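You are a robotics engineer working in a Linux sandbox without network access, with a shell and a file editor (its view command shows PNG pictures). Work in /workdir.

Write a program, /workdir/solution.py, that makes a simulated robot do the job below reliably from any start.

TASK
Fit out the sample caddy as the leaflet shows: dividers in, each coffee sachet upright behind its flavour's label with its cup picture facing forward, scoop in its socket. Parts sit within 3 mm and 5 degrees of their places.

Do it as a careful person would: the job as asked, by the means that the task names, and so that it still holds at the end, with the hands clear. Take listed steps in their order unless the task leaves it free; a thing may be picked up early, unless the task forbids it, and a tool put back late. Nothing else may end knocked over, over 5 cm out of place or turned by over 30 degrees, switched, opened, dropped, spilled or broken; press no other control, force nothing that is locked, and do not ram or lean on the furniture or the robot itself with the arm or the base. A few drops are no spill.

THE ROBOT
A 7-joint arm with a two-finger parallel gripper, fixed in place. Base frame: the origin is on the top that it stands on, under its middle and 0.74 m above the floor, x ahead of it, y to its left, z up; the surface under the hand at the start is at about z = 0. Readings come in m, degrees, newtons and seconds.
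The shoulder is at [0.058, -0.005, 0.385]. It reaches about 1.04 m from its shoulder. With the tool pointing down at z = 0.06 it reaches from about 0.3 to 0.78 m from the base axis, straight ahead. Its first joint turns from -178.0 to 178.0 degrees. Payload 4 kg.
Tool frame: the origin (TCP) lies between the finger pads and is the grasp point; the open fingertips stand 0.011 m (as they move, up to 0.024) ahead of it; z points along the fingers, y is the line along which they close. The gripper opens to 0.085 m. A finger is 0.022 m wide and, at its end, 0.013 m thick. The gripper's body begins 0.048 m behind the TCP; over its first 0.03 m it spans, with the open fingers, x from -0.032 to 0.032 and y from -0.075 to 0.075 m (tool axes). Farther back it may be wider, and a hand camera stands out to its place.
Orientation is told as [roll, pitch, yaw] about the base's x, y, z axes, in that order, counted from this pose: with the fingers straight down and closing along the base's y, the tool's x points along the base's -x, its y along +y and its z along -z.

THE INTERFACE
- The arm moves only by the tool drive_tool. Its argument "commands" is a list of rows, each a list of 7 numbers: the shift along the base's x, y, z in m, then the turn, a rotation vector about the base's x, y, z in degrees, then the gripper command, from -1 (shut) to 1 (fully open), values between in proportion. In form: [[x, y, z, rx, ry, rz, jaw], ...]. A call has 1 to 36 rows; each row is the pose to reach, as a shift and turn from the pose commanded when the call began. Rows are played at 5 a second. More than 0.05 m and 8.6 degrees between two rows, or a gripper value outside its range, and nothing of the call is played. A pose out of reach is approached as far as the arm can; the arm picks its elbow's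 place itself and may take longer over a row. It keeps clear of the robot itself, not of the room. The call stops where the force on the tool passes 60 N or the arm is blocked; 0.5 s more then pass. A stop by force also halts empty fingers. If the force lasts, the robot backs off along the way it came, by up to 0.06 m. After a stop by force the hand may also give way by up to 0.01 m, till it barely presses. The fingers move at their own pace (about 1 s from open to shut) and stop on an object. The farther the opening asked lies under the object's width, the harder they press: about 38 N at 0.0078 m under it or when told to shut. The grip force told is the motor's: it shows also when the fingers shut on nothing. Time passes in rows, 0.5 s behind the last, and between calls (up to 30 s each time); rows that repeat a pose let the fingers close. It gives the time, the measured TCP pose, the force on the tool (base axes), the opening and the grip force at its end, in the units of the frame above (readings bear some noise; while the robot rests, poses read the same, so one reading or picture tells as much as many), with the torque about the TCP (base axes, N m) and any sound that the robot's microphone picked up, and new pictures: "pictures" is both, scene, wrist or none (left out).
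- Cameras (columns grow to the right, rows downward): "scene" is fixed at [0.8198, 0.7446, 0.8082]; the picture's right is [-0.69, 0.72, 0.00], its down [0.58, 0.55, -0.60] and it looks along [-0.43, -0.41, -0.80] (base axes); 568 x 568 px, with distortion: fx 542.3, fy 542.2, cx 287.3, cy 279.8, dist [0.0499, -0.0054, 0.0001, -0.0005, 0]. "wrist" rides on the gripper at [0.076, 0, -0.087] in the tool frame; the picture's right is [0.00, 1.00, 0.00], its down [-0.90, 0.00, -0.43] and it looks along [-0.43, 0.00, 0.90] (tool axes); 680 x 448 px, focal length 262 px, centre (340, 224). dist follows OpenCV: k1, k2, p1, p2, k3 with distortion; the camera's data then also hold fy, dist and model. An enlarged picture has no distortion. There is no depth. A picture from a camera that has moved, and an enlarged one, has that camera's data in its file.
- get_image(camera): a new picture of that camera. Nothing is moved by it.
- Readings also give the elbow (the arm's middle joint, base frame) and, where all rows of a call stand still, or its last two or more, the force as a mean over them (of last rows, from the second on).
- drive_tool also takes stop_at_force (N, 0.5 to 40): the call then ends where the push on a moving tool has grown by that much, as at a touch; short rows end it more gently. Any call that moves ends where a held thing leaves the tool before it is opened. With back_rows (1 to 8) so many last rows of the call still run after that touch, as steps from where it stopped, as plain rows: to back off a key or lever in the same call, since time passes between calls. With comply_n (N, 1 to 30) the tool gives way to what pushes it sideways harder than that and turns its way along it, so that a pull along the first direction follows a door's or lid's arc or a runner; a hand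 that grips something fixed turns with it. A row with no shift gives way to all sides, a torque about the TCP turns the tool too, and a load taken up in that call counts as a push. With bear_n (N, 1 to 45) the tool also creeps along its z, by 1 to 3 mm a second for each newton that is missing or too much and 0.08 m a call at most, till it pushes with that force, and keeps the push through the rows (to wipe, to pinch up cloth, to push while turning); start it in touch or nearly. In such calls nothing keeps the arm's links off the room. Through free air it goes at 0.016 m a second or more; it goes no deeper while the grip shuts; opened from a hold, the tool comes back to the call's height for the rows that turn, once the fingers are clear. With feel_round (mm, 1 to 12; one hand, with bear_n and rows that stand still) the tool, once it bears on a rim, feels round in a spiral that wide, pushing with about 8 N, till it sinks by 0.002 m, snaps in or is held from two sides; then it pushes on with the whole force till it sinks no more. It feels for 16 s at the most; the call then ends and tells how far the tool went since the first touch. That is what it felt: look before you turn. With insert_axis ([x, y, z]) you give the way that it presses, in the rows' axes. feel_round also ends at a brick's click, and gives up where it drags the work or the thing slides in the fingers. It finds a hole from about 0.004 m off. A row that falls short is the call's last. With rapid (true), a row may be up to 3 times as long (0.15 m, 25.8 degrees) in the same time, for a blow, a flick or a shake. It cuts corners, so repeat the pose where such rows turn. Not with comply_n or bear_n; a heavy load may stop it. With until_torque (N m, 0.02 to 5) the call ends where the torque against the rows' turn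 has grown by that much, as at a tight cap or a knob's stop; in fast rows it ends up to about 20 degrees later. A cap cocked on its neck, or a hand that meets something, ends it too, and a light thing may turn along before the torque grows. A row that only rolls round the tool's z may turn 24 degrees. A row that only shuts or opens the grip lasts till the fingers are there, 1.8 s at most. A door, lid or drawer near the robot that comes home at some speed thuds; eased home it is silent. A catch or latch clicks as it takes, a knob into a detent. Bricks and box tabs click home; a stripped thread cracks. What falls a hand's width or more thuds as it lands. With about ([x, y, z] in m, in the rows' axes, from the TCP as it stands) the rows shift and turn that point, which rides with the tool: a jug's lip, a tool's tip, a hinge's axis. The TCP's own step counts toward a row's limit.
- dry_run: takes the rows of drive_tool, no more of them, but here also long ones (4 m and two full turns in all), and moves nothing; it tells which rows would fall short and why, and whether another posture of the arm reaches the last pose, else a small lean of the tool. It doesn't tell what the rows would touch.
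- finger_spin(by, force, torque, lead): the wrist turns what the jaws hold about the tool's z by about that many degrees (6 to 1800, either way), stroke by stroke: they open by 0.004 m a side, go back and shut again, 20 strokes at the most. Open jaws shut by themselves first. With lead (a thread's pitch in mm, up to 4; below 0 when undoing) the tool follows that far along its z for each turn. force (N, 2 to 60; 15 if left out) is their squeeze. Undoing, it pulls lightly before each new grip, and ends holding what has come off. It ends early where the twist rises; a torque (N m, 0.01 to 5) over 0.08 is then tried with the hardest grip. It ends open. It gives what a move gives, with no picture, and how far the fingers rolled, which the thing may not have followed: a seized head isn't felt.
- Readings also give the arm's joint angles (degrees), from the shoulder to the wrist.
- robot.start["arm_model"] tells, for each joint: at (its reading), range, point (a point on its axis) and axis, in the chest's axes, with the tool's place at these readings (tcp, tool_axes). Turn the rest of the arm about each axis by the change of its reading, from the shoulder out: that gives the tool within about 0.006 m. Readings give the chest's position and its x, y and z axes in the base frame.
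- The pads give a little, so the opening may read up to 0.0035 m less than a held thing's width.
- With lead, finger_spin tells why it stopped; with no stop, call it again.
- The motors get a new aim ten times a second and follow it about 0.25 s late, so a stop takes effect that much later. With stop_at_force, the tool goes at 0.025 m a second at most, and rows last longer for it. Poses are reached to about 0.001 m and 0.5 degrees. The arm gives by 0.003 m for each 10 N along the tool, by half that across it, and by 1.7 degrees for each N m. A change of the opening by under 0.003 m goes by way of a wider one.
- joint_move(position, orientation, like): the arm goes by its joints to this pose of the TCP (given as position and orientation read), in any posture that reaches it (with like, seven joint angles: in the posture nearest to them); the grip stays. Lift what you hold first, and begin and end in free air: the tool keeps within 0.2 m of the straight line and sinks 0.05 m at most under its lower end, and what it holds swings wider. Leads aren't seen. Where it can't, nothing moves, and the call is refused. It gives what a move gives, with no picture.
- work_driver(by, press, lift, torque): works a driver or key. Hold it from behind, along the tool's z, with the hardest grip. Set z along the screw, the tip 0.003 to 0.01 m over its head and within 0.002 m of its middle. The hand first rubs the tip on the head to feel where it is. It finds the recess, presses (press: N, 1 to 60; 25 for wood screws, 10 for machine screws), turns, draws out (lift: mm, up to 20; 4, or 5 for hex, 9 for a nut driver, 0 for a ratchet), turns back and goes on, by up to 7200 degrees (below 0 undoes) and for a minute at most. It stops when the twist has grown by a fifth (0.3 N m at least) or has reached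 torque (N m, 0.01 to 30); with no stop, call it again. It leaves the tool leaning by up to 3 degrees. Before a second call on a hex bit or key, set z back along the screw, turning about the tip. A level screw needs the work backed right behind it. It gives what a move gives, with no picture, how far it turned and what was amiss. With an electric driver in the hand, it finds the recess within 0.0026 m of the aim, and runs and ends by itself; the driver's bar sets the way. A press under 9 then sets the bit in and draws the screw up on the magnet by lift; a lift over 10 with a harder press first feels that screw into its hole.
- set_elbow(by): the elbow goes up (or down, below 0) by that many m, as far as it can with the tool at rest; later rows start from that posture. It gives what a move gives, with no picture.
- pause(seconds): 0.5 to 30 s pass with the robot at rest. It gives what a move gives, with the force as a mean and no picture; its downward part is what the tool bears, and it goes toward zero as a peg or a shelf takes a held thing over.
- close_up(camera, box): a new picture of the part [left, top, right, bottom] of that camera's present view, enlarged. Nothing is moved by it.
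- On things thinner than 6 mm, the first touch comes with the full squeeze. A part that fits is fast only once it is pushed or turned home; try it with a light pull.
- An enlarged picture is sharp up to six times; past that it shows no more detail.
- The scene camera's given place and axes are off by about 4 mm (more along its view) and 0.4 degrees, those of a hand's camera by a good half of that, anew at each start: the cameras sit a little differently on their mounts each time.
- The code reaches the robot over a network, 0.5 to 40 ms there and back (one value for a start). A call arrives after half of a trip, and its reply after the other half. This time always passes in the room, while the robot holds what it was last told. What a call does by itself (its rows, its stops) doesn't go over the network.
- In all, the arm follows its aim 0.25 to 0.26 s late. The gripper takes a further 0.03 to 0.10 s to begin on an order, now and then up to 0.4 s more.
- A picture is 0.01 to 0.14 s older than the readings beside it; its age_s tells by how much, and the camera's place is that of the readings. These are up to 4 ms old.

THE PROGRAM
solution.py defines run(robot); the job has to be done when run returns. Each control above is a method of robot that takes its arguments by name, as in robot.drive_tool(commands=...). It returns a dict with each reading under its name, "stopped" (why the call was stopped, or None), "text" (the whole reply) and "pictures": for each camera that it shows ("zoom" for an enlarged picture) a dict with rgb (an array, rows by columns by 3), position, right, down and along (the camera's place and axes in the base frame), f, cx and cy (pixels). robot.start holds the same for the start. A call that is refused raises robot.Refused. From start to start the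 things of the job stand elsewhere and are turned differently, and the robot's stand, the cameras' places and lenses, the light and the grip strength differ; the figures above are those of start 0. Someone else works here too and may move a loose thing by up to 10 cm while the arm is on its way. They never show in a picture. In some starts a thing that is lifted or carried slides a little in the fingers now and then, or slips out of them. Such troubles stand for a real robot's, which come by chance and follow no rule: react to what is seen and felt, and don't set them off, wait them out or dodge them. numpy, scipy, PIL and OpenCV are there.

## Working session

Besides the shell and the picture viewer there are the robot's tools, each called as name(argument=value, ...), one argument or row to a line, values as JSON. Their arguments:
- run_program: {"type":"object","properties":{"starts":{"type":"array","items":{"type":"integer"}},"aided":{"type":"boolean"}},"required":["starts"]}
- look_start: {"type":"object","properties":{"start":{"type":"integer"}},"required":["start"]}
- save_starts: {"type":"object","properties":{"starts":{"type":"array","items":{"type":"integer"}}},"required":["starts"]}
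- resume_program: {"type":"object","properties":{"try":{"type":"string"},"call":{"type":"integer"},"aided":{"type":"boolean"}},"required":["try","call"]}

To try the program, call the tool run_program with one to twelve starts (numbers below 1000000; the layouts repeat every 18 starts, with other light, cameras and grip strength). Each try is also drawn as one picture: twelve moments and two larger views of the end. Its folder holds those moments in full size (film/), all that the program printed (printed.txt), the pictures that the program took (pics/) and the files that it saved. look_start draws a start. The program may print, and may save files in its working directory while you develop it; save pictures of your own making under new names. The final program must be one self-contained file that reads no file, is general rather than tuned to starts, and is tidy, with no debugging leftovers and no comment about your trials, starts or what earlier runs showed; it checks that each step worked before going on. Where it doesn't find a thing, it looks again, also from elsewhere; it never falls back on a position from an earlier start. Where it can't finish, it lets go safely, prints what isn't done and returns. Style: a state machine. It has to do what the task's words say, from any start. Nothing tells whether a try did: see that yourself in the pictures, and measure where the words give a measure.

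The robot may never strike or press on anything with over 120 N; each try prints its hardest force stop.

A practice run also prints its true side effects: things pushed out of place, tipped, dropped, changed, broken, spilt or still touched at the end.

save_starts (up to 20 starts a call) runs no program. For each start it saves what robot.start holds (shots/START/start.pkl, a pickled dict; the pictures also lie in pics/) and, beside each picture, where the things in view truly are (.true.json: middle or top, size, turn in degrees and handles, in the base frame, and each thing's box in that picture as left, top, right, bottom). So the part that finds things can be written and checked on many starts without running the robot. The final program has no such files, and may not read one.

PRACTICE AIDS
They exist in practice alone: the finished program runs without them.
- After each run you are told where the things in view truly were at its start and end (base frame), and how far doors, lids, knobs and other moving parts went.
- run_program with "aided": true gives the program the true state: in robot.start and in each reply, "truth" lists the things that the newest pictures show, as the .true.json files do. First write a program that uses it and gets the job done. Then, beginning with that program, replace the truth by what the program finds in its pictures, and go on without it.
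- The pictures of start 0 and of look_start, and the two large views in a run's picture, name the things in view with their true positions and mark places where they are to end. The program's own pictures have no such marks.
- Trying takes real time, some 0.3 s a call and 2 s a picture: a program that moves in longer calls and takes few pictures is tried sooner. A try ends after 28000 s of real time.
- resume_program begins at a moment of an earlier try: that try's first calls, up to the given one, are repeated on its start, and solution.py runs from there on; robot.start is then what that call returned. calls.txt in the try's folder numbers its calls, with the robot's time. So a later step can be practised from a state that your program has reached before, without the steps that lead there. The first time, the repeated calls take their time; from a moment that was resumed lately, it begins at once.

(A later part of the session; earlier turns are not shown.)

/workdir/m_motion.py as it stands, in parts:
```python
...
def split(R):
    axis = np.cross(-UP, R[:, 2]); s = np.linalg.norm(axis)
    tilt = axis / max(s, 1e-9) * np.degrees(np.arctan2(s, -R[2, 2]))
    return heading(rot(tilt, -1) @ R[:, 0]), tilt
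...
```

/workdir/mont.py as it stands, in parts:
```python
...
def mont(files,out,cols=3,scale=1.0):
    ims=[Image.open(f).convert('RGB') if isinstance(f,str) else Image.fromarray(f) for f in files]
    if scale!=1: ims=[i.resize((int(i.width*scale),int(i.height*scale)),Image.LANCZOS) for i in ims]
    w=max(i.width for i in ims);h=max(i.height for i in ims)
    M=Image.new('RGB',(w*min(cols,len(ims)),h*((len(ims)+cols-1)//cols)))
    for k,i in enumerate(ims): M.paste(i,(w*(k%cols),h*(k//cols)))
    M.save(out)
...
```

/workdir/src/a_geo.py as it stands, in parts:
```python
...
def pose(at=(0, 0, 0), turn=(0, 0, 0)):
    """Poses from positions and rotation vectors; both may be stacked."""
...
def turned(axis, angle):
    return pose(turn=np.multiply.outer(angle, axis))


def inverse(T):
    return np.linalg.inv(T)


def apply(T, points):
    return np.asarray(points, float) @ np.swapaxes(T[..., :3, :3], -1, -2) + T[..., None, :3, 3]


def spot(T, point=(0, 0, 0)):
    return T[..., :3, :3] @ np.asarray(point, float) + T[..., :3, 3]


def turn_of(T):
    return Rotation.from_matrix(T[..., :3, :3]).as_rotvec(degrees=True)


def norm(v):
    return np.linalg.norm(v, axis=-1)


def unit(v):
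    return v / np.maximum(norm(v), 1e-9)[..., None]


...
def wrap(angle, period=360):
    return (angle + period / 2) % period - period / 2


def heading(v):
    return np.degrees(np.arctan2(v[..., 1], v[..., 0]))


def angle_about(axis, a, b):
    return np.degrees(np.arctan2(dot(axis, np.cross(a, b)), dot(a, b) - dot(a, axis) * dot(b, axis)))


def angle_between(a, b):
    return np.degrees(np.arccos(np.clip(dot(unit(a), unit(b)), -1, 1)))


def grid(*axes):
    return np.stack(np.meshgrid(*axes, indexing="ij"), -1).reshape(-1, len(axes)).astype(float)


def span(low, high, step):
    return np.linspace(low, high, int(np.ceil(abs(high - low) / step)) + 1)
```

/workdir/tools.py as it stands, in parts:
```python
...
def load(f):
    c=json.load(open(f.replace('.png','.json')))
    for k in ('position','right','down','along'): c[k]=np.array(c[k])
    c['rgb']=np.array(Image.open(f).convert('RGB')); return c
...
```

```bash
cd /workdir && cat ex5.py && cat calib0.py && cat t_kin.py && cat tools.py
```

```text
def run(robot):
    np.set_printoptions(suppress=True,precision=0)
    a=Arm(robot); log=open('log.txt','w')
    def P(*x): print(*x,file=log,flush=True)
    th=robot.start['truth']; L=[t for t in th if t['name']=='long divider'][0]
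    Y=L['yaw']; B=rz(Y); c=np.array(L['centre'])*1000-B@[0,65,36]
    W=lambda x,y,z:c+B@np.array([x,y,z])
    def things(r): return [(t['name'],B.T@(np.array(t['centre'])*1000-c),wrap(t['yaw']-Y),t['tilt']) for t in r['truth']]
    known=things(robot.start)
    def watch(r):
        for t in things(r):
            if not any(k[0]==t[0] and np.linalg.norm(k[1]-t[1])<4 for k in known):
                known.append(t)
                if t[0]!=held: P('   NEW',a.r['time'],t)
    def near(name,p): 
        l=[t for t in things(a.r) if t[0]==name]
        return min(l,key=lambda t:np.linalg.norm(t[1]-B.T@(p-c))) if l else None
    def lean_for(spots):
        for l in sorted(range(-40,41),key=abs):
            if all(np.linalg.norm(p+[0,0,h]-310*tool(y,l)[:,2]-a.shoulder)<716 for p,y in spots for h in (0,100)): return l
    def tip(P,R,d): return P+R[:,2]*(d-24)
    a.go(np.r_[a.p[:2],370]); held=None
    jobs=[('long divider',(0,115),(-5,-62),0,56,0),('long divider',(0,65),(-5,-88),0,56,0),('short divider',(-305,70),(-43,-75),90,56,0),('short divider',(-305,-70),(33,-75),90,56,0)]
    S={'medium roast sachet':[(-205,110,0),(-205,-55,1),(215,-55,0)],'chocolate sachet':[(-205,55,0),(215,0,1),(-205,-110,0)],'vanilla nut sachet':[(215,55,0),(-205,0,0),(215,-110,0)]}
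    for row in range(3):
        for k,(n,l) in enumerate(S.items()): jobs.append((n,l[row][:2],(-81+76*k,-49-26*row),0,100,l[row][2]))
    if [t for t in th if 'scoop' in t['name']][0]['tilt']<10: jobs.append(('coffee scoop',(310,-47),(132,-72),0,109,0))
    for name,s,t,ang,h,flip in jobs:
        held=name; top=W(*s,8+h); az=heading(top-a.shoulder)
        y0=min((Y+ang,Y+ang+180),key=lambda y:abs(wrap(y-az))); y1=y0+180*flip
        l=lean_for([(top,y0)]); R=tool(y0,l); R1=tool(y1,l)
        a.opening(45 if h==109 else 24); g=tip(top,R,34 if h==109 else 18)
        a.go(np.r_[g[:2],max(a.p[2],200)],R,pictures='scene'); watch(a.r)
        a.go(g+[0,0,40],R); a.go(g,R,step=10,stop_at_force=5)
        a.grip(0); ctr=W(*s,8+h/2); off=a.R.T@(ctr-a.p); w0=a.width
        a.shift([0,0,120]); w1=a.width; st=[a.r['stopped'],a.r.get('sound')]
        o=R1@off
        a.go(W(*t,128+h/2)-o,R1); st+=[a.r['stopped'],a.r.get('sound')]
        a.go(W(*t,78+h/2)-o,R1,step=10,pictures='wrist'); st+=[a.r['stopped']]
        n=near(name,a.p+a.R@off); watch(a.r)
        if n is None: P(name,'not seen',a.width); off2=off
        else: off2=a.R.T@(W(*n[1])-a.p)
        P(name,s,'t',a.r['time'],'lean',l,'w %.1f %.1f %.1f'%(w0,w1,a.width),'slid',off2-off,n and n[2:],[x for x in st if x], 'SHORT'*a.short)
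        if a.width<1: 
            P(a.r['text']); robot.get_image(camera='scene'); a.shift([0,0,60]); continue
        o=R1@off2
        a.go(W(*t,73+h/2)-o,R1,step=10)
        for k in range(4):
            a.shift([0,0,10+h/2-o[2]-a.p[2]],step=5,stop_at_force=4)
            z=a.p[2]+o[2]-h/2
            if z<36: break
            a.shift([0,0,5]); a.go(W(*t,z+2+h/2)-o,R1)
        a.grip(a.width+10); a.shift([0,0,70],pictures='wrist'); n=near(name,W(*t,14+h/2)); watch(a.r)
        P('     tries',k+1,'z %.0f'%z,'err',n and n[1]-[*t,14+h/2],n and n[2:])
from tools import *
from scipy.optimize import least_squares
from scipy.ndimage import map_coordinates, gaussian_filter1d
np.set_printoptions(suppress=True,precision=3)
files=[f for r in ('005','006') for f in sorted(glob.glob(f'runs/{r}_start0/pics/*.png')) if 'scene' not in f]
pics=[load(f) for f in files]
def corr(c,m):
    A=np.stack([c['right'],c['down'],c['along']],1); u,s,vt=np.linalg.svd(A); A=u@vt
    A2=A@Rot.from_rotvec(m[3:6],degrees=True).as_matrix()
    return dict(c,position=c['position']+A@m[:3]/1000,right=A2[:,0],down=A2[:,1],along=A2[:,2],f=c['f']*(1+m[6]/1000))
names=['x','y','z','yaw','L','W','bx','by','bz','byaw','BL','BW','sx','sw','sz']
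x0=np.r_[np.zeros(7),-5,-75,59,0,121,44,0,0,8,0,360,160,153,16,48.]
def model(x):
    cx,cy,cz,cyaw,L,W,bx,by,bz,byaw,BL,BW,sx,sw,sz=x[7:]
    E=[]
    def seg(a,b,n,out,kind):
        t=np.linspace(0,1,n)[:,None]; P=np.array(a)*(1-t)+np.array(b)*t
        R,o=(rz(cyaw),[cx,cy,0]) if kind<2 else (rz(byaw),[bx,by,0])
        P=(P@R.T+o)@rz(180).T/1000+[.41,.36,0]
        E.append((P,np.tile(rz(180)@R@np.array(out,float),(n,1)),np.full(n,kind)))
    for s in (1,-1):
        seg((-L+3,s*W,cz),(L-3,s*W,cz),60,(0,s,0),0)
        seg((s*L,-W+3,cz),(s*L,W-3,cz),30,(s,0,0),0)
        seg((128,s*sw,sz),(sx-2,s*sw,sz),10,(0,s,0),1)
        seg((-BL+3,s*BW,bz),(BL-3,s*BW,bz),100,(0,s,0),2)
        seg((s*BL,-BW+3,bz),(s*BL,BW-3,bz),50,(s,0,0),2)
    seg((sx,-sw+2,sz),(sx,sw-2,sz),10,(1,0,0),1)
    return [np.concatenate(e) for e in zip(*E)]
def measure(x,rng):
    P,N,K=model(x); obs=[]
    for i,c0 in enumerate(pics):
        c=corr(c0,x[:7]); q,z=proj(c,P); T=np.cross(N,[0,0,1]); t=proj(c,P+T*1e-3)[0]-q; t/=np.linalg.norm(t,axis=1)[:,None]
        n=t[:,::-1]*[1,-1]; o=proj(c,P+N*1e-3)[0]-q; n*=np.sign((n*o).sum(1))[:,None]; n[K==2]*=-1
        ok=(z>0.03)&(z<0.4)&(q>15).all(1)&(q<[665,433]).all(1)&((((P-c['position'])*N).sum(1)>0)|(K==2))
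        if not ok.any(): continue
        idx=np.where(ok)[0]; w=max(4,int(rng*c['f']/np.median(z[ok])/1000)); s=np.arange(-w-3,w+3.1,.5)
        S=q[idx,None]+s[None,:,None]*n[idx,None]-.5
        im=cv2.remap(c['rgb'].astype('f4'),S[...,0].astype('f4'),S[...,1].astype('f4'),cv2.INTER_LINEAR)
        F=im[...,0]-0.8*im[...,1]; g=-gaussian_filter1d(F,1.6,axis=1,order=1); k=g[:,6:-6].argmax(1)+6; r=np.arange(len(idx))
        a,b,d=g[r,k-1],g[r,k],g[r,k+1]; off=s[k]+.5*.5*(a-d)/np.minimum(a-2*b+d,-1e-6)
        ins,out=im[r,k-6],im[r,np.minimum(k+6,len(s)-1)]
        good=(b>2)&(b>=a)&(b>=d)&(out[:,1]>1.15*out[:,0])&(ins[:,0]>ins[:,1]*0.95)
        idx=idx[good]
        if len(idx): obs.append((i,idx,q[idx]+off[good,None]*n[idx],n[idx],z[idx]/c['f']*1000))
    return obs
def res(x,obs,split=False):
    P,N,K=model(x); R=[]
    for i,idx,q,n,sc in obs:
        R.append(((proj(corr(pics[i],x[:7]),P[idx])[0]-q)*n).sum(1)*sc)
    return R if split else np.concatenate(R+[(x-x0)*0.01])
x=x0.copy()
for rng in (5,3,1.5,1.5):
    obs=measure(x,rng); x=least_squares(res,x,args=(obs,),loss='cauchy',f_scale=rng/6,max_nfev=15).x
    r=res(x,obs); print(len(r),np.median(abs(r)),x[:7],dict(zip(names,x[7:].round(2).tolist())))
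K=model(x)[2]
print(' '.join(f"{files[o[0]][5:8]}/{files[o[0]][-13:-8]}:{np.median(abs(r)):.2f}" for o,r in zip(obs,res(x,obs,True))))
np.save('mount0.npy',x[:7])
exec(open('src/a_geo.py').read())
import pickle,glob,re
np.set_printoptions(suppress=True,precision=1)
def joints(T,S,U,F,H,swivel):
    z=T[...,:3,2]; reach=T[...,:3,3]-H*z-S; d=norm(reach); a=unit(reach)
    side=unit(np.cross(Z,a)); up=np.cross(a,side); s=np.radians(swivel)
    along=(U*U-F*F+d*d)/(2*d); E=a*along[...,None]+(up*np.cos(s)+side*np.sin(s))*np.sqrt(np.maximum(U*U-along**2,1))[...,None]
    f=unit(reach-E); a4=unit(np.cross(E,f)); a6=unit(np.cross(f,z))
    return np.stack([d,angle_between(E,f),angle_about(f,a4,a6),angle_between(f,z),angle_about(z,a6,T[...,:3,1])],-1)
for i in (0,1,3,7,14,19):
    d=pickle.load(open(f'shots/{i}/start.pkl','rb')); m=d['arm_model']; P=np.array(m['point'])*1000; c=np.array(d['chest position'])*1000
    T=pose(np.array(d['position'])*1000); T[:3,:3]=Rotation.from_euler('xyz',d['orientation'],degrees=True).as_matrix()@np.diag([-1,1,-1])
    S=np.r_[P[0,:2],P[1,2]]+c; U=norm(P[3]-P[1]); F=norm(P[5]-P[3]); H=norm(np.array(m['tcp'])*1000-P[5])
    r=spot(T,[0,0,-H])-S; a=unit(r); side=unit(np.cross(Z,a)); e=np.array(d['elbow'])*1000-S
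    sw=np.degrees(np.arctan2(e@side,e@np.cross(a,side)))
    print(S,np.array([U,F,H,sw]),joints(T,S,U,F,H,sw),d['joint angles'][3:])
# mat colours
for i in sorted(int(x.split('/')[1]) for x in glob.glob('shots/*')):
    d=pickle.load(open(f'shots/{i}/start.pkl','rb')); o=[]
    for cam in ('scene','wrist'):
        im=cv2.GaussianBlur(d['pictures'][cam]['rgb'].astype('f4'),(0,0),1)+8; L=np.log(im); a=L[...,1]-L[...,0]; b=L[...,1]-L[...,2]
        m=(a>.22)&(b>0.03)&(b<.5)&(im[...,1]>45)
        if m.sum()>500: o.append('%.2f %.2f %d'%(np.median(a[m]),np.median(b[m]),np.median(im[...,1][m])))
    print(i,'|'.join(o),end='; ')
import json,glob,numpy as np,cv2
from PIL import Image,ImageDraw
from base import *
def load(f):
    c=json.load(open(f.replace('.png','.json')))
    for k in ('position','right','down','along'): c[k]=np.array(c[k])
    c['rgb']=np.array(Image.open(f).convert('RGB')); return c
def proj(c,P):
    d=P-c['position']; z=d@c['along']; x=d@c['right']/z; y=d@c['down']/z
    if 'dist' in c:
        k1,k2,p1,p2,k3=c['dist']; r=x*x+y*y; g=1+k1*r+k2*r*r+k3*r**3
        x,y=x*g+2*p1*x*y+p2*(r+2*x*x),y*g+p1*(r+2*y*y)+2*p2*x*y
    return np.stack([c['cx']+c['f']*x,c['cy']+c.get('fy',c['f'])*y],-1),z
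def rect(c,org,B,axes,fixed,r0,r1,res,grid=10):
    "plane picture in board mm; axes e.g. (0,1) fixed value of the third"
    u=np.arange(r0[0],r0[1],1/res); v=np.arange(r1[1],r1[0],-1/res)
    U,V=np.meshgrid(u,v); P=np.zeros(U.shape+(3,))+fixed; P[...,axes[0]]=U; P[...,axes[1]]=V
    q,z=proj(c,org+P/1000@B.T); q[z<=0]=-10
    im=cv2.remap(c['rgb'],(q[...,0]-.5).astype('f4'),(q[...,1]-.5).astype('f4'),cv2.INTER_CUBIC)
    im=np.clip(im*1.35,0,255).astype('u1')
    I=Image.fromarray(im); D=ImageDraw.Draw(I,'RGBA')
    if grid:
        for x in range(int(np.ceil(r0[0]/grid))*grid,int(r0[1]),grid):
            D.line([((x-r0[0])*res,0),((x-r0[0])*res,I.height)],fill=(0,255,255,70)); D.text(((x-r0[0])*res+2,0),str(x),fill=(255,255,0))
        for y in range(int(np.ceil(r1[0]/grid))*grid,int(r1[1]),grid):
            D.line([(0,(r1[1]-y)*res),(I.width,(r1[1]-y)*res)],fill=(0,255,255,70)); D.text((0,(r1[1]-y)*res),str(y),fill=(255,255,0))
    return np.array(I)
def corr(c,m):
    A=np.stack([c['right'],c['down'],c['along']],1); u,s,vt=np.linalg.svd(A); A=u@vt
    A2=A@Rot.from_rotvec(m[3:6],degrees=True).as_matrix()
    return dict(c,position=c['position']+A@m[:3]/1000,right=A2[:,0],down=A2[:,1],along=A2[:,2])
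```

View /workdir/start0/pics/000_scene.png

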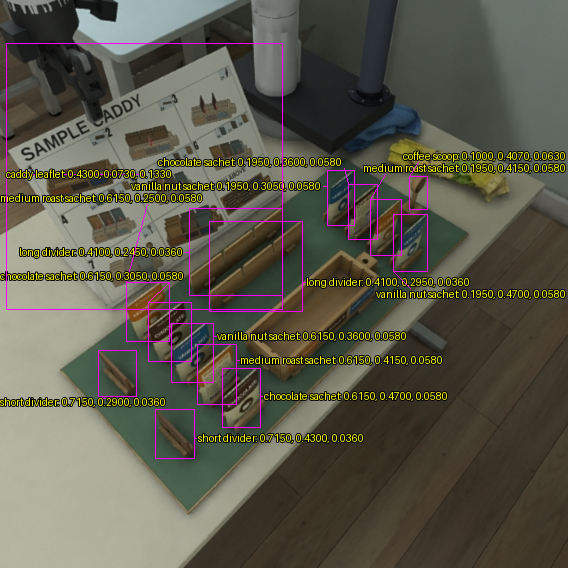

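View /workdir/start0/pics/000_wrist.png

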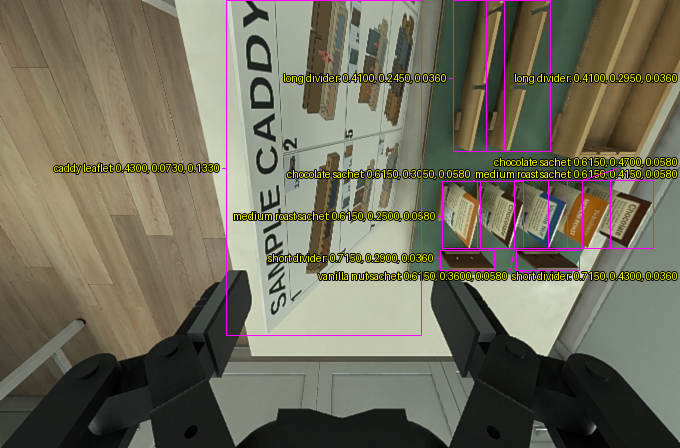

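```bash
cd /workdir && ls runs/008_start0 runs/008_start0/pics | head -80; ls runs/005_start0/pics runs/006_start0/pics | grep png | tr '\n' ' '; ls shots/0 shots/0/pics; cat shots/0/pics/*scene.true.json | head -c 2500; cat mont.py lay.py base.py
```

```text
runs/008_start0:
calls.txt
film
film.png
log.txt
pics
printed.txt
solution.py

runs/008_start0/pics:
035_wrist.json
035_wrist.png
039_wrist.json
039_wrist.png
042_wrist.json
042_wrist.png
046_scene.json
046_scene.png
046_wrist.json
046_wrist.png
047_wrist.json
047_wrist.png
050_wrist.json
050_wrist.png
052_wrist.json
052_wrist.png
056_wrist.json
056_wrist.png
060_scene.json
060_scene.png
060_wrist.json
060_wrist.png
061_wrist.json
061_wrist.png
064_wrist.json
064_wrist.png
067_wrist.json
067_wrist.png
069_wrist.json
069_wrist.png
070_wrist.json
070_wrist.png
074_scene.json
074_scene.png
074_wrist.json
074_wrist.png
075_wrist.json
075_wrist.png
078_wrist.json
078_wrist.png
080_wrist.json
080_wrist.png
083_wrist.json
083_wrist.png
084_wrist.json
084_wrist.png
089_scene.json
089_scene.png
089_wrist.json
089_wrist.png
090_wrist.json
090_wrist.png
093_wrist.json
093_wrist.png
097_wrist.json
097_wrist.png
099_wrist.json
099_wrist.png
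100_wrist.json
100_wrist.png
104_scene.json
104_scene.png
104_wrist.json
104_wrist.png
105_wrist.json
105_wrist.png
107_wrist.json
107_wrist.png
110_wrist.json
110_wrist.png
000_scene.png 000_wrist.png 002_wrist.png 003_wrist.png 005_zoom.png 006_zoom.png 007_wrist.png 008_zoom.png 009_zoom.png 010_wrist.png 011_zoom.png 012_zoom.png 013_wrist.png 015_zoom.png 016_zoom.png 017_wrist.png 018_zoom.png 019_zoom.png 020_wrist.png 021_zoom.png 022_zoom.png 023_wrist.png 024_zoom.png 025_zoom.png 026_wrist.png 028_zoom.png 029_zoom.png 030_wrist.png 031_wrist.png 032_wrist.png 034_wrist.png 035_zoom.png 036_zoom.png 037_wrist.png 039_zoom.png 040_zoom.png 041_wrist.png 042_zoom.png 043_zoom.png 044_wrist.png 046_zoom.png 047_zoom.png 048_wrist.png 049_zoom.png 050_zoom.png 051_wrist.png 052_zoom.png 053_zoom.png 000_scene.png 000_wrist.png 043_wrist.png 044_zoom.png 045_zoom.png 046_wrist.png 048_zoom.png 049_zoom.png 050_wrist.png 051_zoom.png 052_zoom.png 053_wrist.png 054_zoom.png 055_zoom.png 056_wrist.png 058_zoom.png 059_zoom.png 060_wrist.png 061_zoom.png 062_zoom.png 063_wrist.png 064_wrist.png 065_zoom.png 066_zoom.png 067_wrist.png 069_wrist.png 070_zoom.png 071_zoom.png 072_wrist.png 073_zoom.png 074_zoom.png 075_wrist.png 077_zoom.png 078_zoom.png 079_wrist.png 080_wrist.png 081_zoom.png 082_zoom.png 083_wrist.png 085_zoom.png 086_zoom.png 087_wrist.png 088_zoom.png 089_zoom.png 092_wrist.png 093_wrist.png 095_wrist.png 096_wrist.png 097_wrist.png 098_wrist.png shots/0:
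pics
start.pkl

shots/0/pics:
000_scene.json
000_scene.png
000_scene.true.json
000_wrist.json
000_wrist.png
000_wrist.true.json
{"time_s": 0.0, "things": [{"name": "long divider", "centre": [0.41, 0.295, 0.036], "size": [0.229, 0.004, 0.056], "yaw": 180.0, "tilt": 0, "foot_top_z": [0.008, 0.064], "box": [209, 221, 302, 311]}, {"name": "long divider", "centre": [0.41, 0.245, 0.036], "size": [0.229, 0.004, 0.056], "yaw": 180.0, "tilt": 0, "foot_top_z": [0.008, 0.064], "box": [189, 208, 282, 295]}, {"name": "short divider", "centre": [0.715, 0.43, 0.036], "size": [0.073, 0.004, 0.056], "yaw": -90.0, "tilt": 0, "foot_top_z": [0.008, 0.064], "box": [155, 409, 194, 458]}, {"name": "short divider", "centre": [0.715, 0.29, 0.036], "size": [0.073, 0.004, 0.056], "yaw": -90.0, "tilt": 0, "foot_top_z": [0.008, 0.064], "box": [98, 350, 136, 396]}, {"name": "medium roast sachet", "centre": [0.615, 0.25, 0.058], "size": [0.068, 0.018, 0.1], "yaw": 180.0, "tilt": 0, "foot_top_z": [0.008, 0.108], "box": [126, 282, 169, 341]}, {"name": "medium roast sachet", "centre": [0.195, 0.415, 0.058], "size": [0.068, 0.018, 0.1], "yaw": 180.0, "tilt": 0, "foot_top_z": [0.008, 0.108], "box": [370, 199, 401, 255]}, {"name": "medium roast sachet", "centre": [0.615, 0.415, 0.058], "size": [0.068, 0.018, 0.1], "yaw": 0.0, "tilt": 0, "foot_top_z": [0.008, 0.108], "box": [197, 344, 236, 404]}, {"name": "chocolate sachet", "centre": [0.615, 0.47, 0.058], "size": [0.068, 0.018, 0.1], "yaw": 180.0, "tilt": 0, "foot_top_z": [0.008, 0.108], "box": [222, 368, 260, 427]}, {"name": "chocolate sachet", "centre": [0.195, 0.36, 0.058], "size": [0.068, 0.018, 0.1], "yaw": 0.0, "tilt": 0, "foot_top_z": [0.008, 0.108], "box": [348, 184, 377, 239]}, {"name": "chocolate sachet", "centre": [0.615, 0.305, 0.058], "size": [0.068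, 0.018, 0.1], "yaw": 180.0, "tilt": 0, "foot_top_z": [0.008, 0.108], "box": [148, 302, 191, 361]}, {"name": "vanilla nut sachet", "centre": [0.615, 0.36, 0.058], "size": [0.068, 0.018, 0.1], "yaw": 180.0, "tilt": 0, "foot_top_z": [0.008, 0.108], "box": [171, 323, 213, 382]}, {"name": "vanilla nut sachet", "centre": [0.195, 0.305, 0.058], "size": [0.068, 0.018, 0.1], "yaw": 180.0, "tilt": 0, "foot_top_z": [0.008, 0.108], "box": [327, 170, 354, 225]}, {"name": "vanilla nut sachet", "centre": [0.195, 0.47, 0.058], "size": [0.068, 0.018, 0.1], "yaw": 180.0, "tilt": 0, "foot_top_z": [0.008, 0.108], "box": [393, 214, 427, 271]}, {"name": "coffee scoop", "centre": [0.1, 0.407, 0.063], "size": [0.036, 0.018, 0.109], "yaw": 180.0, "tilt": 0, "foot_top_z": [0.008, 0.117], "box": [409, 176, 427, 209]}, {"name": "caddy leimport sys,glob
from PIL import Image
def mont(files,out,cols=3,scale=1.0):
    ims=[Image.open(f).convert('RGB') if isinstance(f,str) else Image.fromarray(f) for f in files]
    if scale!=1: ims=[i.resize((int(i.width*scale),int(i.height*scale)),Image.LANCZOS) for i in ims]
    w=max(i.width for i in ims);h=max(i.height for i in ims)
    M=Image.new('RGB',(w*min(cols,len(ims)),h*((len(ims)+cols-1)//cols)))
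    for k,i in enumerate(ims): M.paste(i,(w*(k%cols),h*(k//cols)))
    M.save(out)
if __name__=='__main__':
    mont(sys.argv[4:],sys.argv[1],int(sys.argv[2]),float(sys.argv[3]))
import json,pickle,numpy as np,sys
for i in sys.argv[1:]:
    d=pickle.load(open(f'/workdir/shots/{i}/start.pkl','rb'))
    th=json.load(open(f'/workdir/shots/{i}/pics/000_scene.true.json'))['things']
    th2=json.load(open(f'/workdir/shots/{i}/pics/000_wrist.true.json'))['things']
    for t in th2:
        if not any(t['centre']==u['centre'] for u in th): th.append(t)
    L=[t for t in th if t['name']=='long divider']
    yaw=np.radians(L[0]['yaw']); R=np.array([[np.cos(yaw),-np.sin(yaw)],[np.sin(yaw),np.cos(yaw)]])
    c=np.array(L[0]['centre'][:2])-R@np.array([0,0.065])
    s=''.join(t['name'][0]+('' if (t['yaw']-L[0]['yaw'])%360<90 else "'") for t in th if 'sachet' in t['name'])
    print(i,c.round(3),L[0]['yaw'],d['position'],d['pictures']['scene']['position'].round(2),s,' | '.join(f"{t['name'][-7:]} {np.round(R.T@(np.array(t['centre'][:2])-c)*1000).astype(int)} {(t['yaw']-L[0]['yaw'])%360:.0f} t{t['tilt']}" for t in th if 'scoop' in t['name'] or 'leaf' in t['name']))
import numpy as np, cv2, pickle
from scipy.spatial.transform import Rotation as Rot
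DOWN=np.diag([-1.,1.,-1.])
def rz(d): return Rot.from_euler('z',d,degrees=True).as_matrix()
def rx(d): return Rot.from_euler('x',d,degrees=True).as_matrix()
def ry(d): return Rot.from_euler('y',d,degrees=True).as_matrix()
def pose_of(r):
    return np.array(r['position'],float), Rot.from_euler('xyz',r['orientation'],degrees=True).as_matrix()@DOWN
class Arm:
    def __init__(s,robot):
        s.robot=robot; s.r=robot.start; s.jaw=1.0
        s.p,s.R=pose_of(s.r)
    def go(s,p=None,R=None,jaw=None,step=0.04,turn=8,hold=1,**kw):
        p=s.p if p is None else np.array(p,float); R=s.R if R is None else R
        if jaw is not None: s.jaw=jaw
        while True:
            d=p-s.p; w=Rot.from_matrix(R@s.R.T).as_rotvec(degrees=True)
            n=max(1,int(np.ceil(max(np.linalg.norm(d)/step,np.linalg.norm(w)/turn))))
            m=min(n,36-hold)
            rows=[[*(d*k/n),*(w*k/n),s.jaw] for k in range(1,m+1)]
            rows+=[rows[-1]]*hold
            s.r=s.robot.drive_tool(commands=[[float(v) for v in r] for r in rows],**kw)
            if s.r['stopped']:
                print('STOP',s.r['text']); s.p,s.R=pose_of(s.r); return s.r
            s.p=s.p+d*m/n; s.R=Rot.from_rotvec(w*m/n,degrees=True).as_matrix()@s.R
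            if m==n: return s.r
    def err(s):
        p,R=pose_of(s.r)
        return np.round((p-s.p)*1000,1),np.round(Rot.from_matrix(R@s.R.T).as_rotvec(degrees=True),2)
```

```bash
cd /workdir && python3 - <<'E'
from PIL import Image
import glob
from mont import mont
import numpy as np
def b(f,box=None,s=1):
    i=Image.open(f).convert('RGB')
    if box: i=i.crop(box).resize((680,448),Image.LANCZOS)
    return (255*(np.array(i)/255)**0.7).astype('u1')
p='runs/008_start0/pics/'
mont([b(p+'047_wrist.png'),b(p+'056_wrist.png'),b(p+'060_scene.png',(110,60,450,284)),b(p+'089_scene.png',(110,60,450,284))],'pics/m.png',2)
E
cat runs/008_start0/pics/047_wrist.json; python3 -c "
import pickle;d=pickle.load(open('/workdir/shots/0/start.pkl','rb'));print(d.keys());print(d['arm_model']);print({k:v for k,v in d['pictures']['wrist'].items() if k!='rgb'})"
```

```text
{"position": [0.4554, 0.4549, 0.2021], "right": [1.0, -0.0026, -0.0025], "down": [-0.0028, -0.9982, -0.0598], "along": [-0.0024, 0.0599, -0.9982], "f": 261.5, "cx": 340.0, "cy": 224.0, "age_s": 0.024}dict_keys(['stopped', 'text', 'time', 'position', 'orientation', 'force', 'torque', 'width', 'finger_force', 'joint angles', 'elbow', 'chest position', 'chest axes', 'pictures', 'arm_model'])
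{'at': [-23.16, 38.0, -55.79, 83.13, 31.75, 75.46, 145.15], 'range': [[-175.0, 175.0], [-126.0, 126.0], [-175.0, 175.0], [2.0, 145.0], [-175.0, 175.0], [-117.0, 117.0], [-175.0, 175.0]], 'point': [[0.06, 0.0, -0.1283], [0.0579, -0.0049, 0.0], [0.1745, -0.0618, 0.1658], [0.2911, -0.1078, 0.3348], [0.4545, 0.0124, 0.2861], [0.5386, 0.0711, 0.2597], [0.5388, 0.0713, 0.0922]], 'axis': [[0.0, 0.0, 1.0], [0.3934, 0.9194, 0.0], [-0.5661, 0.2422, -0.788], [-0.378, 0.7732, 0.5092], [-0.7951, -0.5529, 0.2493], [-0.571, 0.8209, -0.0005], [-0.0017, -0.0006, 1.0]], 'slides': [False, False, False, False, False, False, False], 'tcp': [0.539, 0.0714, -0.0498], 'tool_axes': [[-1.0, 0.0005, -0.0017], [0.0005, 1.0, 0.0006], [0.0017, 0.0006, -1.0]]}
{'position': array([0.4637, 0.0709, 0.4216]), 'right': array([-1.e-04,  1.e+00, -6.e-04]), 'down': array([9.020e-01, 5.000e-04, 4.318e-01]), 'along': array([ 4.318e-01, -6.000e-04, -9.020e-01]), 'f': 261.5, 'cx': 340.0, 'cy': 224.0, 'age_s': 0.046}
```

View /workdir/pics/m.png

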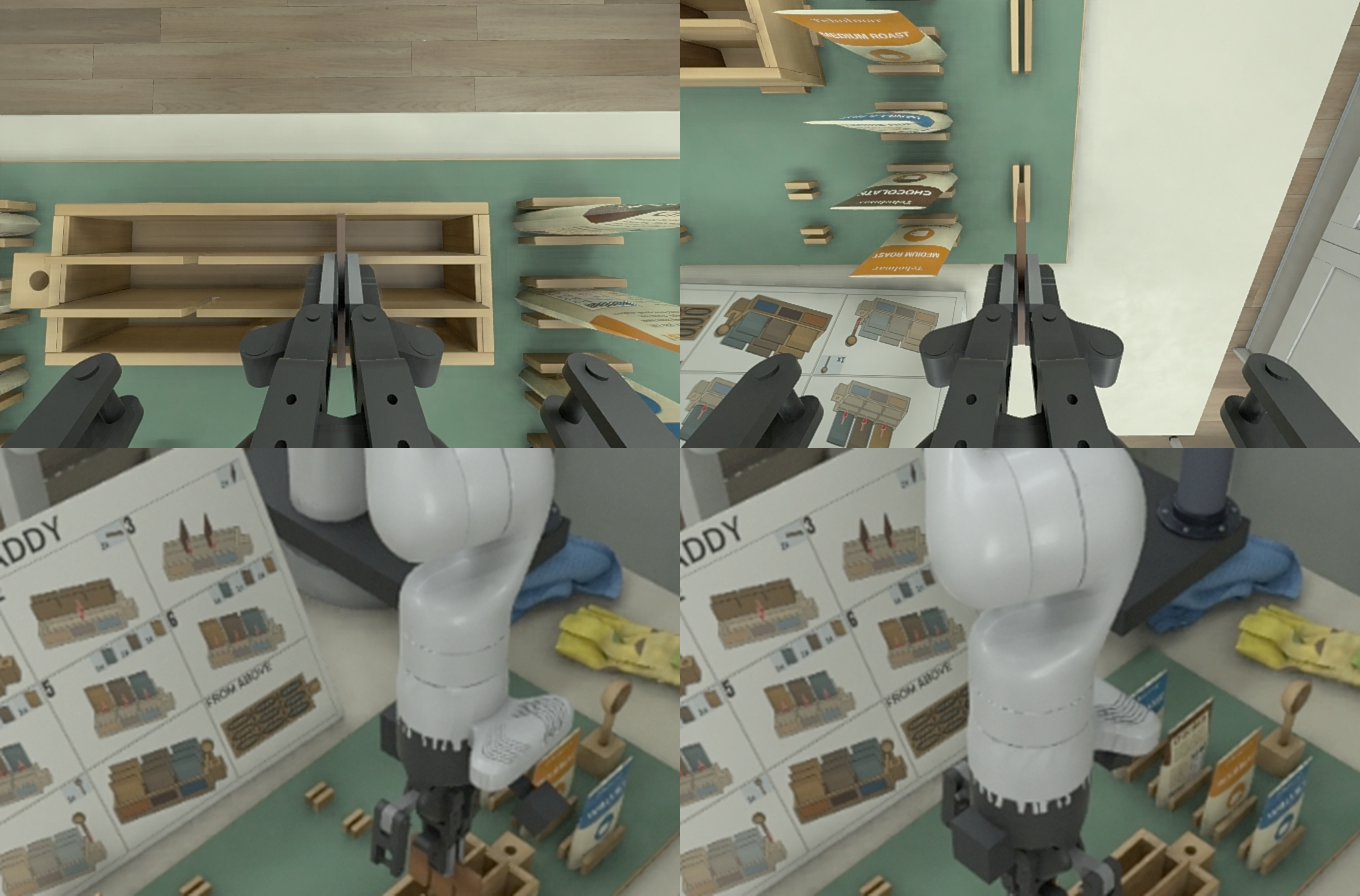

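```bash
cd /workdir && cat > src/c_view.py <<'E'
# ---------------------------------------------------------------------------- pictures

MAT, WOOD, DARK_WOOD, PAPER, ORANGE, BROWN, BLUE = range(7)
MAT_COLOUR = np.array([96.0, 124.0, 100.0])     # every picture is balanced to this


def ramp(value, zero, one):
    return np.clip((value - zero) / (one - zero), 0, 1)


def chroma(rgb):
    """How red and how yellow the pixels are, whatever their brightness."""
    red, green, blue = np.moveaxis(np.log(rgb + 8), -1, 0)
    return red - green, green - blue


def tones(rgb):
    """For each material, how much each pixel looks like it (0 to 1)."""
    red, yellow = chroma(rgb)
    mat = ramp(red, -0.04, -0.14) * ramp(yellow, -0.08, 0.04) * ramp(yellow, 0.55, 0.4)
    return np.stack([mat] * 7).astype(np.float32)


class View:
    """A picture with the place of the camera that took it."""

    def __init__(self, picture, hidden=()):
        self.rgb = cv2.GaussianBlur(picture["rgb"].astype(np.float32), (0, 0), 0.6)
        axes = np.column_stack([picture[name] for name in ("right", "down", "along")])
        self.told = pose(1000 * np.asarray(picture["position"]), turn_of(axes))
        self.focal = picture["f"], picture.get("fy", picture["f"])
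        self.centre = picture["cx"] - 0.5, picture["cy"] - 0.5
        self.lens = picture.get("dist")
        self.adjust(np.eye(4), np.ones(3))
        self.blind = np.zeros(self.rgb.shape[:2], np.uint8)
        self.blind[[0, -1]] = 1
        for corners in hidden:
            outline = np.stack(self.pixels(corners)[:2], -1)
            cv2.fillConvexPoly(self.blind, cv2.convexHull(outline.astype(np.int32)), 1)

    def adjust(self, mount, gain):
        """Correct the camera's place and colours."""
        self.pose, self.gain, self.maps = self.told @ mount, gain.astype(np.float32), {}
        self.eye = spot(self.pose)

    def project(self, local):
        depth = np.maximum(local[..., 2], 1)
        x, y = local[..., 0] / depth, local[..., 1] / depth
        if self.lens is not None:
            square = np.minimum(x * x + y * y, 1)
            bulge = 1 + square * (self.lens[0] + square * (self.lens[1] + square * self.lens[4]))
            x, y = x * bulge, y * bulge
        return self.centre[0] + self.focal[0] * x, self.centre[1] + self.focal[1] * y, depth

    def pixels(self, points):
        return self.project((points - self.eye) @ self.pose[:3, :3])

    def colours(self, u, v):
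        """Balanced colours at these pixels; NaN where nothing of the room is seen."""
        return lookup(np.where(self.blind[..., None], np.nan, self.rgb * self.gain), u, v)

    def likeness(self, tone, u, v, blur=0):
        """How much these pixels look like the given materials; NaN where nothing is seen."""
        level = int(np.round(np.log2(max(blur, 0.5)))) + 1
        if 0 not in self.maps:
            self.tones = tones(self.rgb * self.gain)
        for k in {0, level} - set(self.maps):
            maps = [cv2.GaussianBlur(m, (0, 0), 2 ** (k - 1)) if k else m for m in self.tones]
            self.maps[k] = np.vstack(np.where(self.blind, np.nan, maps))
        height = len(self.rgb)
        return lookup(self.maps[level], u, np.clip(v, 0, height - 1) + height * tone)


def lookup(image, u, v):
    """The image's values between its pixels."""
    size = u.size + -u.size % 1000
    maps = [np.resize(np.clip(w, -9, 9999).astype(np.float32), size).reshape(-1, 1000) for w in (u, v)]
    values = cv2.remap(image, *maps, cv2.INTER_LINEAR, borderValue=(np.nan,) * 3)
    return values.reshape(size, -1)[:u.size].reshape(u.shape + image.shape[2:])


def colour_gain(views, board):
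    """The factors that give the mat its true colour in these pictures."""
    points = apply(board, grid(span(-350, 350, 10), span(-150, 150, 10), [0]))
    seen = np.vstack([view.colours(*view.pixels(points)[:2]) / view.gain for view in views])
    red, yellow = chroma(seen)
    green = (red < -0.08) & (yellow > 0) & (yellow < 0.5)
    return MAT_COLOUR / np.median(seen[green], axis=0) if green.sum() > 50 else np.ones(3)


E
cat > src/d_match.py <<'E'
# ---------------------------------------------------------------------------- matching

RANDOM = np.random.default_rng(0)


def marks(tone, at, out=(0, 0, 0), face=(0, 0, 0), depth=9):
    """Rows that describe a thing's look: points of one material. Where out is given, the
    material ends that way, and lasts for depth the other way. Where face is given, the
    point shows only from that side."""
    at = np.atleast_2d(at)
    return np.column_stack([np.broadcast_to(v, (len(at), n)) for v, n in
                            ((at, 3), (out, 3), (face, 3), (depth, 1), (tone, 1))]).astype(np.float32)


def evidence(look, poses, views, scale):
    """Per pose and mark, the summed support of the views and how many of them show it."""
    at, out, face, depth, tone = look[:, :3], look[:, 3:6], look[:, 6:9], look[:, 9:10], look[:, 10]
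    edge = out.any(axis=1)
    points = np.vstack([at - out * np.minimum(scale, depth), (at + out * scale)[edge]])
    tone = np.concatenate([tone, tone[edge]])
    support, shown = np.zeros((2, len(poses), len(look)), np.float32)
    for view in views:
        local = (inverse(view.pose) @ poses).astype(np.float32)
        u, v, distance = view.project(points @ local[:, :3, :3].transpose(0, 2, 1) + local[:, None, :3, 3])
        like = view.likeness(tone, u, v, 0.5 * scale * view.focal[0] / max(distance[:, 0].mean(), 80))
        value = like[:, :len(look)]
        value[:, edge] -= like[:, len(look):]
        facing = -(unit(local[:, None, :3, 3]) @ local[:, :3, :3])[:, 0] @ face.T
        weight = np.isfinite(value) * np.where(face.any(axis=1), ramp(facing, 0.1, 0.3), 1)
        support += np.nan_to_num(value) * weight
        shown += weight
    return support, shown


def score(look, poses, views, scale):
    """How well the pictures bear out each of the poses."""
    batches = np.array_split(poses, 1 + len(poses) * len(look) // 400000)
    sums = np.hstack([np.sum(evidence(look, batch, views, scale), axis=2) for batch in batches])
    return sums[0] / (sums[1] + 0.2 * len(look))


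def refine(look, start, views, spread, scales):
    """The best pose near start. spread tells how far to search along and about the thing's axes."""
    pivot, reach = look[:, :3].mean(axis=0), np.array(spread, float)
    mean, cover = np.zeros(6), np.diag(reach ** 2)

    def posed(steps):
        return start @ pose(pivot + steps[..., :3], steps[..., 3:]) @ pose(-pivot)

    for scale in scales:
        for _ in range(3):
            steps = RANDOM.multivariate_normal(mean, cover, 40 * np.count_nonzero(reach))
            steps[0] = mean
            best = steps[np.argsort(-score(look, posed(steps), views, scale))[:len(steps) // 8]]
            cover = (best - mean).T @ (best - mean) / len(best) + np.diag((reach * scale / 60) ** 2)
            mean = best.mean(axis=0)
    return posed(mean)


def peaks(poses, values, apart, count):
    """The best poses, no two of them nearer than apart."""
    found, values = [], values.copy()
    while len(found) < count and values.max(initial=0) > 0:
        found.append(poses[values.argmax()])
        values[norm(spot(poses) - spot(found[-1])) < apart] = 0
    return found


E
cat > src/e_arm.py <<'E'
# ---------------------------------------------------------------------------- the arm

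DOWN = np.diag([1.0, -1.0, -1.0, 1.0])
CAMERA = pose((76, 0, -87)) @ turned(Y, -25.4) @ turned(Z, 90)      # in the tool's frame


def tool_pose(at, yaw, lean=0):
    return pose(at) @ turned(Z, yaw) @ turned(Y, lean) @ DOWN


def moved(T, shift):
    return pose(shift) @ T


def yaw_and_tilt(T):
    """An orientation as a turn about the vertical and then a tilt (a rotation vector)."""
    tilt = unit(np.cross(-Z, T[:3, 2])) * angle_between(-Z, T[:3, 2])
    return heading((pose(turn=-tilt) @ T)[:3, 0]), tilt


def tip_reach(opening):
    """How far the fingertips stand ahead of the TCP."""
    return 24 - 13 * (opening / 85) ** 2.6


def hand_outline(opening):
    """Convex lumps that cover what the wrist camera sees of the hand."""
    half, tip = opening / 2, tip_reach(opening)
    lumps = [grid([-8, 19], [-110, 110], [-60, -33])]
    for side in (-1, 1):
        pad = grid([-12, 12], [side * (half - 1), side * (half + 14)], [tip - 40, tip + 1])
        knuckle = grid([-14, 16], [side * (half - 1), side * (half + 34)], [tip - 70, tip - 46])
        lumps += [pad, knuckle]
    return lumps


class Arm:
    """Moves the tool and keeps the last readings."""

    def __init__(self, robot):
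        self.robot, self.opening = robot, 85.0
        model = robot.start["arm_model"]
        joints = 1000 * np.array(model["point"])
        self.shoulder = 1000 * np.array(robot.start["chest position"]) + [*joints[0, :2], joints[1, 2]]
        self.upper, self.fore = norm(joints[3] - joints[1]), norm(joints[5] - joints[3])
        self.hand = norm(1000 * np.array(model["tcp"]) - joints[5])
        self.note(robot.start)

    def note(self, reply):
        turn = Rotation.from_euler("xyz", reply["orientation"], degrees=True).as_rotvec(degrees=True)
        self.pose = pose(1000 * np.array(reply["position"]), turn) @ turned(Y, 180)
        self.at, self.width = spot(self.pose), 1000 * reply["width"]
        self.force = np.array(reply.get("mean force", reply["force"]))
        self.joints = np.array(reply["joint angles"])
        self.stopped, self.fell_short = reply["stopped"], "out of reach" in reply["text"]
        _, _, side, up = self.arm_plane(self.pose)
        elbow = 1000 * np.array(reply["elbow"]) - self.shoulder
        self.swivel = np.arctan2(elbow @ side, elbow @ up)

    def arm_plane(self, T):
        reach = spot(T, (0, 0, -self.hand)) - self.shoulder
        side = unit(np.cross(Z, reach))
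        return norm(reach), unit(reach), side, np.cross(unit(reach), side)

    def posture(self, T, swivel):
        """The wrist's distance from the shoulder and the last three joint angles at tool poses."""
        reach, ahead, side, up = self.arm_plane(T)
        along = (self.upper ** 2 - self.fore ** 2 + reach ** 2) / (2 * reach)
        across = np.sqrt(np.maximum(self.upper ** 2 - along ** 2, 1))
        elbow = ahead * along[..., None] + (up * np.cos(swivel) + side * np.sin(swivel)) * across[..., None]
        fore, tool = unit(ahead * reach[..., None] - elbow), T[..., :3, 2]
        bend = unit(np.cross(fore, tool))
        return (reach, -angle_about(fore, unit(np.cross(elbow, fore)), bend), angle_between(fore, tool),
                wrap(180 - angle_about(tool, bend, T[..., :3, 1])))

    def strain(self, T):
        """0 for easy tool poses, growing to 1 at the arm's limits."""
        strains = []
        for swivel in (0, self.swivel):
            reach, twist, bend, roll = self.posture(T, swivel)
            strains += [(reach - 690) / 32, (310 - reach) / 55, (abs(twist) - 60) / 50,
                        (28 - bend) / 18, (bend - 98) / 16, (abs(roll) - 145) / 25]
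        return np.maximum(np.max(strains, axis=0), 0)

    def route(self, start, goal, step=40):
        """Poses along the straight line, turning the way round that the wrist allows."""
        (yaw, tilt), (end_yaw, end_tilt) = yaw_and_tilt(start), yaw_and_tilt(goal)
        short = wrap(end_yaw - yaw)
        routes = []
        for turn in (short, short - np.copysign(360, short))[:1 + int(abs(short) > 12)]:
            count = max(norm(spot(goal) - spot(start)) / step, (abs(turn) + norm(end_tilt - tilt)) / 7.5, 1)
            part = np.linspace(0, 1, int(np.ceil(count)) + 1)[1:, None]
            routes.append(pose(spot(start) + part * (spot(goal) - spot(start)), tilt + part * (end_tilt - tilt))
                          @ turned(Z, yaw + part[:, 0] * turn) @ DOWN)
        return min(routes, key=lambda poses: len(poses) + 100 * self.jam(start, poses))

    def jam(self, start, poses):
        """Whether the last joint would have to pass its stop on the way."""
        roll = self.posture(np.concatenate([[start], poses]), self.swivel)[3]
        return bool(np.any(abs(np.diff(roll)) > 180))

    def drive(self, start, poses, **options):
        jaw = np.clip(self.opening / 42.5 - 1, -1, 1)
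        rows = [[*(spot(T) - spot(start)) / 1000, *turn_of(T @ inverse(start)), jaw] for T in poses]
        self.note(self.robot.drive_tool(commands=np.array(rows).tolist(), **options))
        return not (self.stopped or self.fell_short)

    def follow(self, poses, **options):
        """Go through the poses; False if the arm was stopped or fell short."""
        start, poses = self.pose, [*poses, poses[-1]]
        for batch in np.array_split(np.array(poses), 1 + (len(poses) - 1) // 22):
            if not self.drive(start, batch, **options):
                return False
            start = batch[-1]
        return True

    def move(self, goal, step=40, **options):
        return self.follow(self.route(self.pose, goal, step), **options)

    def shift(self, by, step=40, **options):
        return self.move(moved(self.pose, by), step, **options)

    def grip(self, opening):
        self.opening = opening
        self.drive(self.pose, [self.pose] * 2)

    def picture(self):
        picture = self.robot.get_image(camera="wrist")["pictures"]["wrist"]
        return View(picture, [apply(self.pose, lump) for lump in hand_outline(self.width)])


E
cat > t_board.py <<'E'
import glob,pickle,json,time
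for f in ('a_geo','c_view','d_match','e_arm'): exec(open(f'src/{f}.py').read())
np.set_printoptions(suppress=True,precision=2)
def rim(tone,half_x,half_y,z,step):
    return np.vstack([m for s in (-1,1) for m in (marks(tone,grid(span(-half_x+5,half_x-5,step),[s*half_y],[z]),s*Y,depth=20),marks(tone,grid([s*half_x],span(-half_y+5,half_y-5,step),[z]),s*X,depth=20))])
BOARD=np.vstack([rim(MAT,357.5,157.5,0,40),marks(MAT,grid(span(-300,300,150),[-100,0,100],[0]))])
def find_board(views):
    places=grid(span(-100,900,20),span(-800,800,20),[8])
    green=score(marks(MAT,grid([-60,0,60],[-60,0,60],[0])),pose(places),views,30)
    places=places[green>0.15]
    poses=(pose(places)[:,None]@turned(Z,np.arange(0,180,6))).reshape(-1,4,4)
    c=[refine(BOARD,p,views,(12,12,0,0,0,3),(16,8,4)) for p in peaks(poses,score(BOARD,poses,views,24),40,3)]
    s=score(BOARD,np.array(c),views,6); return c[s.argmax()],s.max()
def true_board(i):
    th=[t for c in ('scene','wrist') for t in json.load(open(f'shots/{i}/pics/000_{c}.true.json'))['things'] if t['name']=='long divider']
    B=turned(Z,th[0]['yaw']); return pose(np.array(th[0]['centre'])*1000-spot(B,(0,65,28)))@B
if __name__=='__main__':
  for i in sorted(int(x.split('/')[1]) for x in glob.glob('shots/*')):
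    d=pickle.load(open(f'shots/{i}/start.pkl','rb')); t=time.time()
    v=View(d['pictures']['scene']); B,s=find_board([v]); E=inverse(true_board(i))@B
    print(i,spot(E)[:2].round(),round(wrap(heading(E[:3,0]),180),1),round(float(s),2),colour_gain([v],B),round(time.time()-t,1),end=' | ')
  r=type('R',(),{'start':d})(); a=Arm(r); print(a.pose@CAMERA-View(d['pictures']['wrist']).told,a.posture(a.pose,a.swivel),a.joints)
E
python3 t_board.py
```

```text
0 [-6. 11.] 0.1 0.62 [1.78 1.74 1.76] 1.0 | 1 [-5. -1.] 0.1 0.51 [1.14 1.2  1.23] 0.7 | 2 [-1. 10.] -0.2 0.56 [1.43 1.4  1.35] 1.0 | 3 [3. 0.] -0.4 0.63 [1.41 1.36 1.35] 1.1 | 4 [ 1. -3.] 0.0 0.65 [1.24 1.3  1.28] 1.0 | 5 [-1.  2.] 0.6 0.56 [1.23 1.23 1.18] 1.0 | 6 [ 2. -9.] 0.6 0.44 [1.42 1.47 1.58] 0.7 | 7 [-1. -8.] 0.3 0.45 [1.18 1.23 1.26] 0.7 | 8 [ 2. 10.] 0.2 0.47 [1.46 1.37 1.29] 1.1 | 9 [-1.  2.] -0.2 0.52 [1.37 1.36 1.34] 0.9 | 10 [ 6. -5.] -0.2 0.48 [1.15 1.15 1.14] 0.7 | 11 [ 6. -4.] -0.2 0.63 [1.08 1.1  1.14] 0.8 | 12 [-5.  5.] 0.2 0.53 [1.04 1.07 1.09] 0.9 | 13 [2. 3.] -0.1 0.53 [1.6  1.6  1.72] 0.9 | 14 [-1. -2.] -0.3 0.49 [1.47 1.44 1.46] 0.8 | 15 [3. 1.] -0.2 0.49 [1.27 1.3  1.42] 0.7 | 16 [-6. -8.] 0.7 0.48 [1.4  1.47 1.53] 0.6 | 17 [3. 5.] -0.1 0.52 [1.11 1.15 1.11] 0.7 | 18 [-8.  4.] 0.4 0.48 [1.29 1.35 1.32] 1.0 | 19 [-5. -6.] 0.1 0.34 [1.25 1.25 1.2 ] 1.1 | 20 [-8.  7.] -0.2 0.7 [1.44 1.47 1.47] 0.6 | 21 [-1. -8.] -0.4 0.59 [1.48 1.51 1.49] 0.8 | 22 [-3. -1.] 0.0 0.71 [1.64 1.6  1.71] 0.9 | 23 [5. 4.] 0.4 0.54 [1.72 1.8  1.92] 0.9 | 24 [ 8. 12.] -0.3 0.63 [1.41 1.4  1.44] 0.7 | 25 [-1. -0.] 0.1 0.65 [1.36 1.35 1.32] 1.0 | 26 [ 7. -4.] -0.6 0.43 [1.34 1.41 1.43] 0.7 | 27 [ 7. 12.] 0.5 0.61 [1.62 1.64 1.69] 0.9 | 28 [-5.  2.] 0.0 0.57 [1.1  1.09 1.14] 0.7 | 29 [-4.  3.] -0.2 0.47 [1.05 1.17 1.23] 0.7 |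 30 [-2. -8.] -0.2 0.48 [1.19 1.22 1.27] 0.8 | 31 [-1. 18.] -0.1 0.53 [1.09 1.09 1.07] 0.9 | 32 [  6. -13.] -0.2 0.58 [0.49 0.51 0.51] 0.7 | 33 [ 8. -1.] -0.0 0.47 [1.08 1.16 1.23] 0.6 | 34 [5. 1.] 0.2 0.54 [1.21 1.21 1.22] 0.9 | 35 [ 1. -2.] 0.0 0.48 [1.54 1.45 1.37] 1.4 | 41 [4. 6.] -0.2 0.63 [1.22 1.14 1.15] 1.2 | 47 [-1.  3.] 0.3 0.47 [0.95 0.98 0.98] 0.7 | [[-0.   0.  -0.   0.2]
 [ 0.   0.  -0.   0. ]
 [-0.  -0.  -0.   0.5]
 [ 0.   0.   0.   0. ]] (np.float64(552.6580896055573), np.float64(25.114543955888912), np.float64(67.37415970175498), np.float64(138.5945518575581)) [ -0.8  38.8 -37.9  82.6  24.7  67.  139.4]
```

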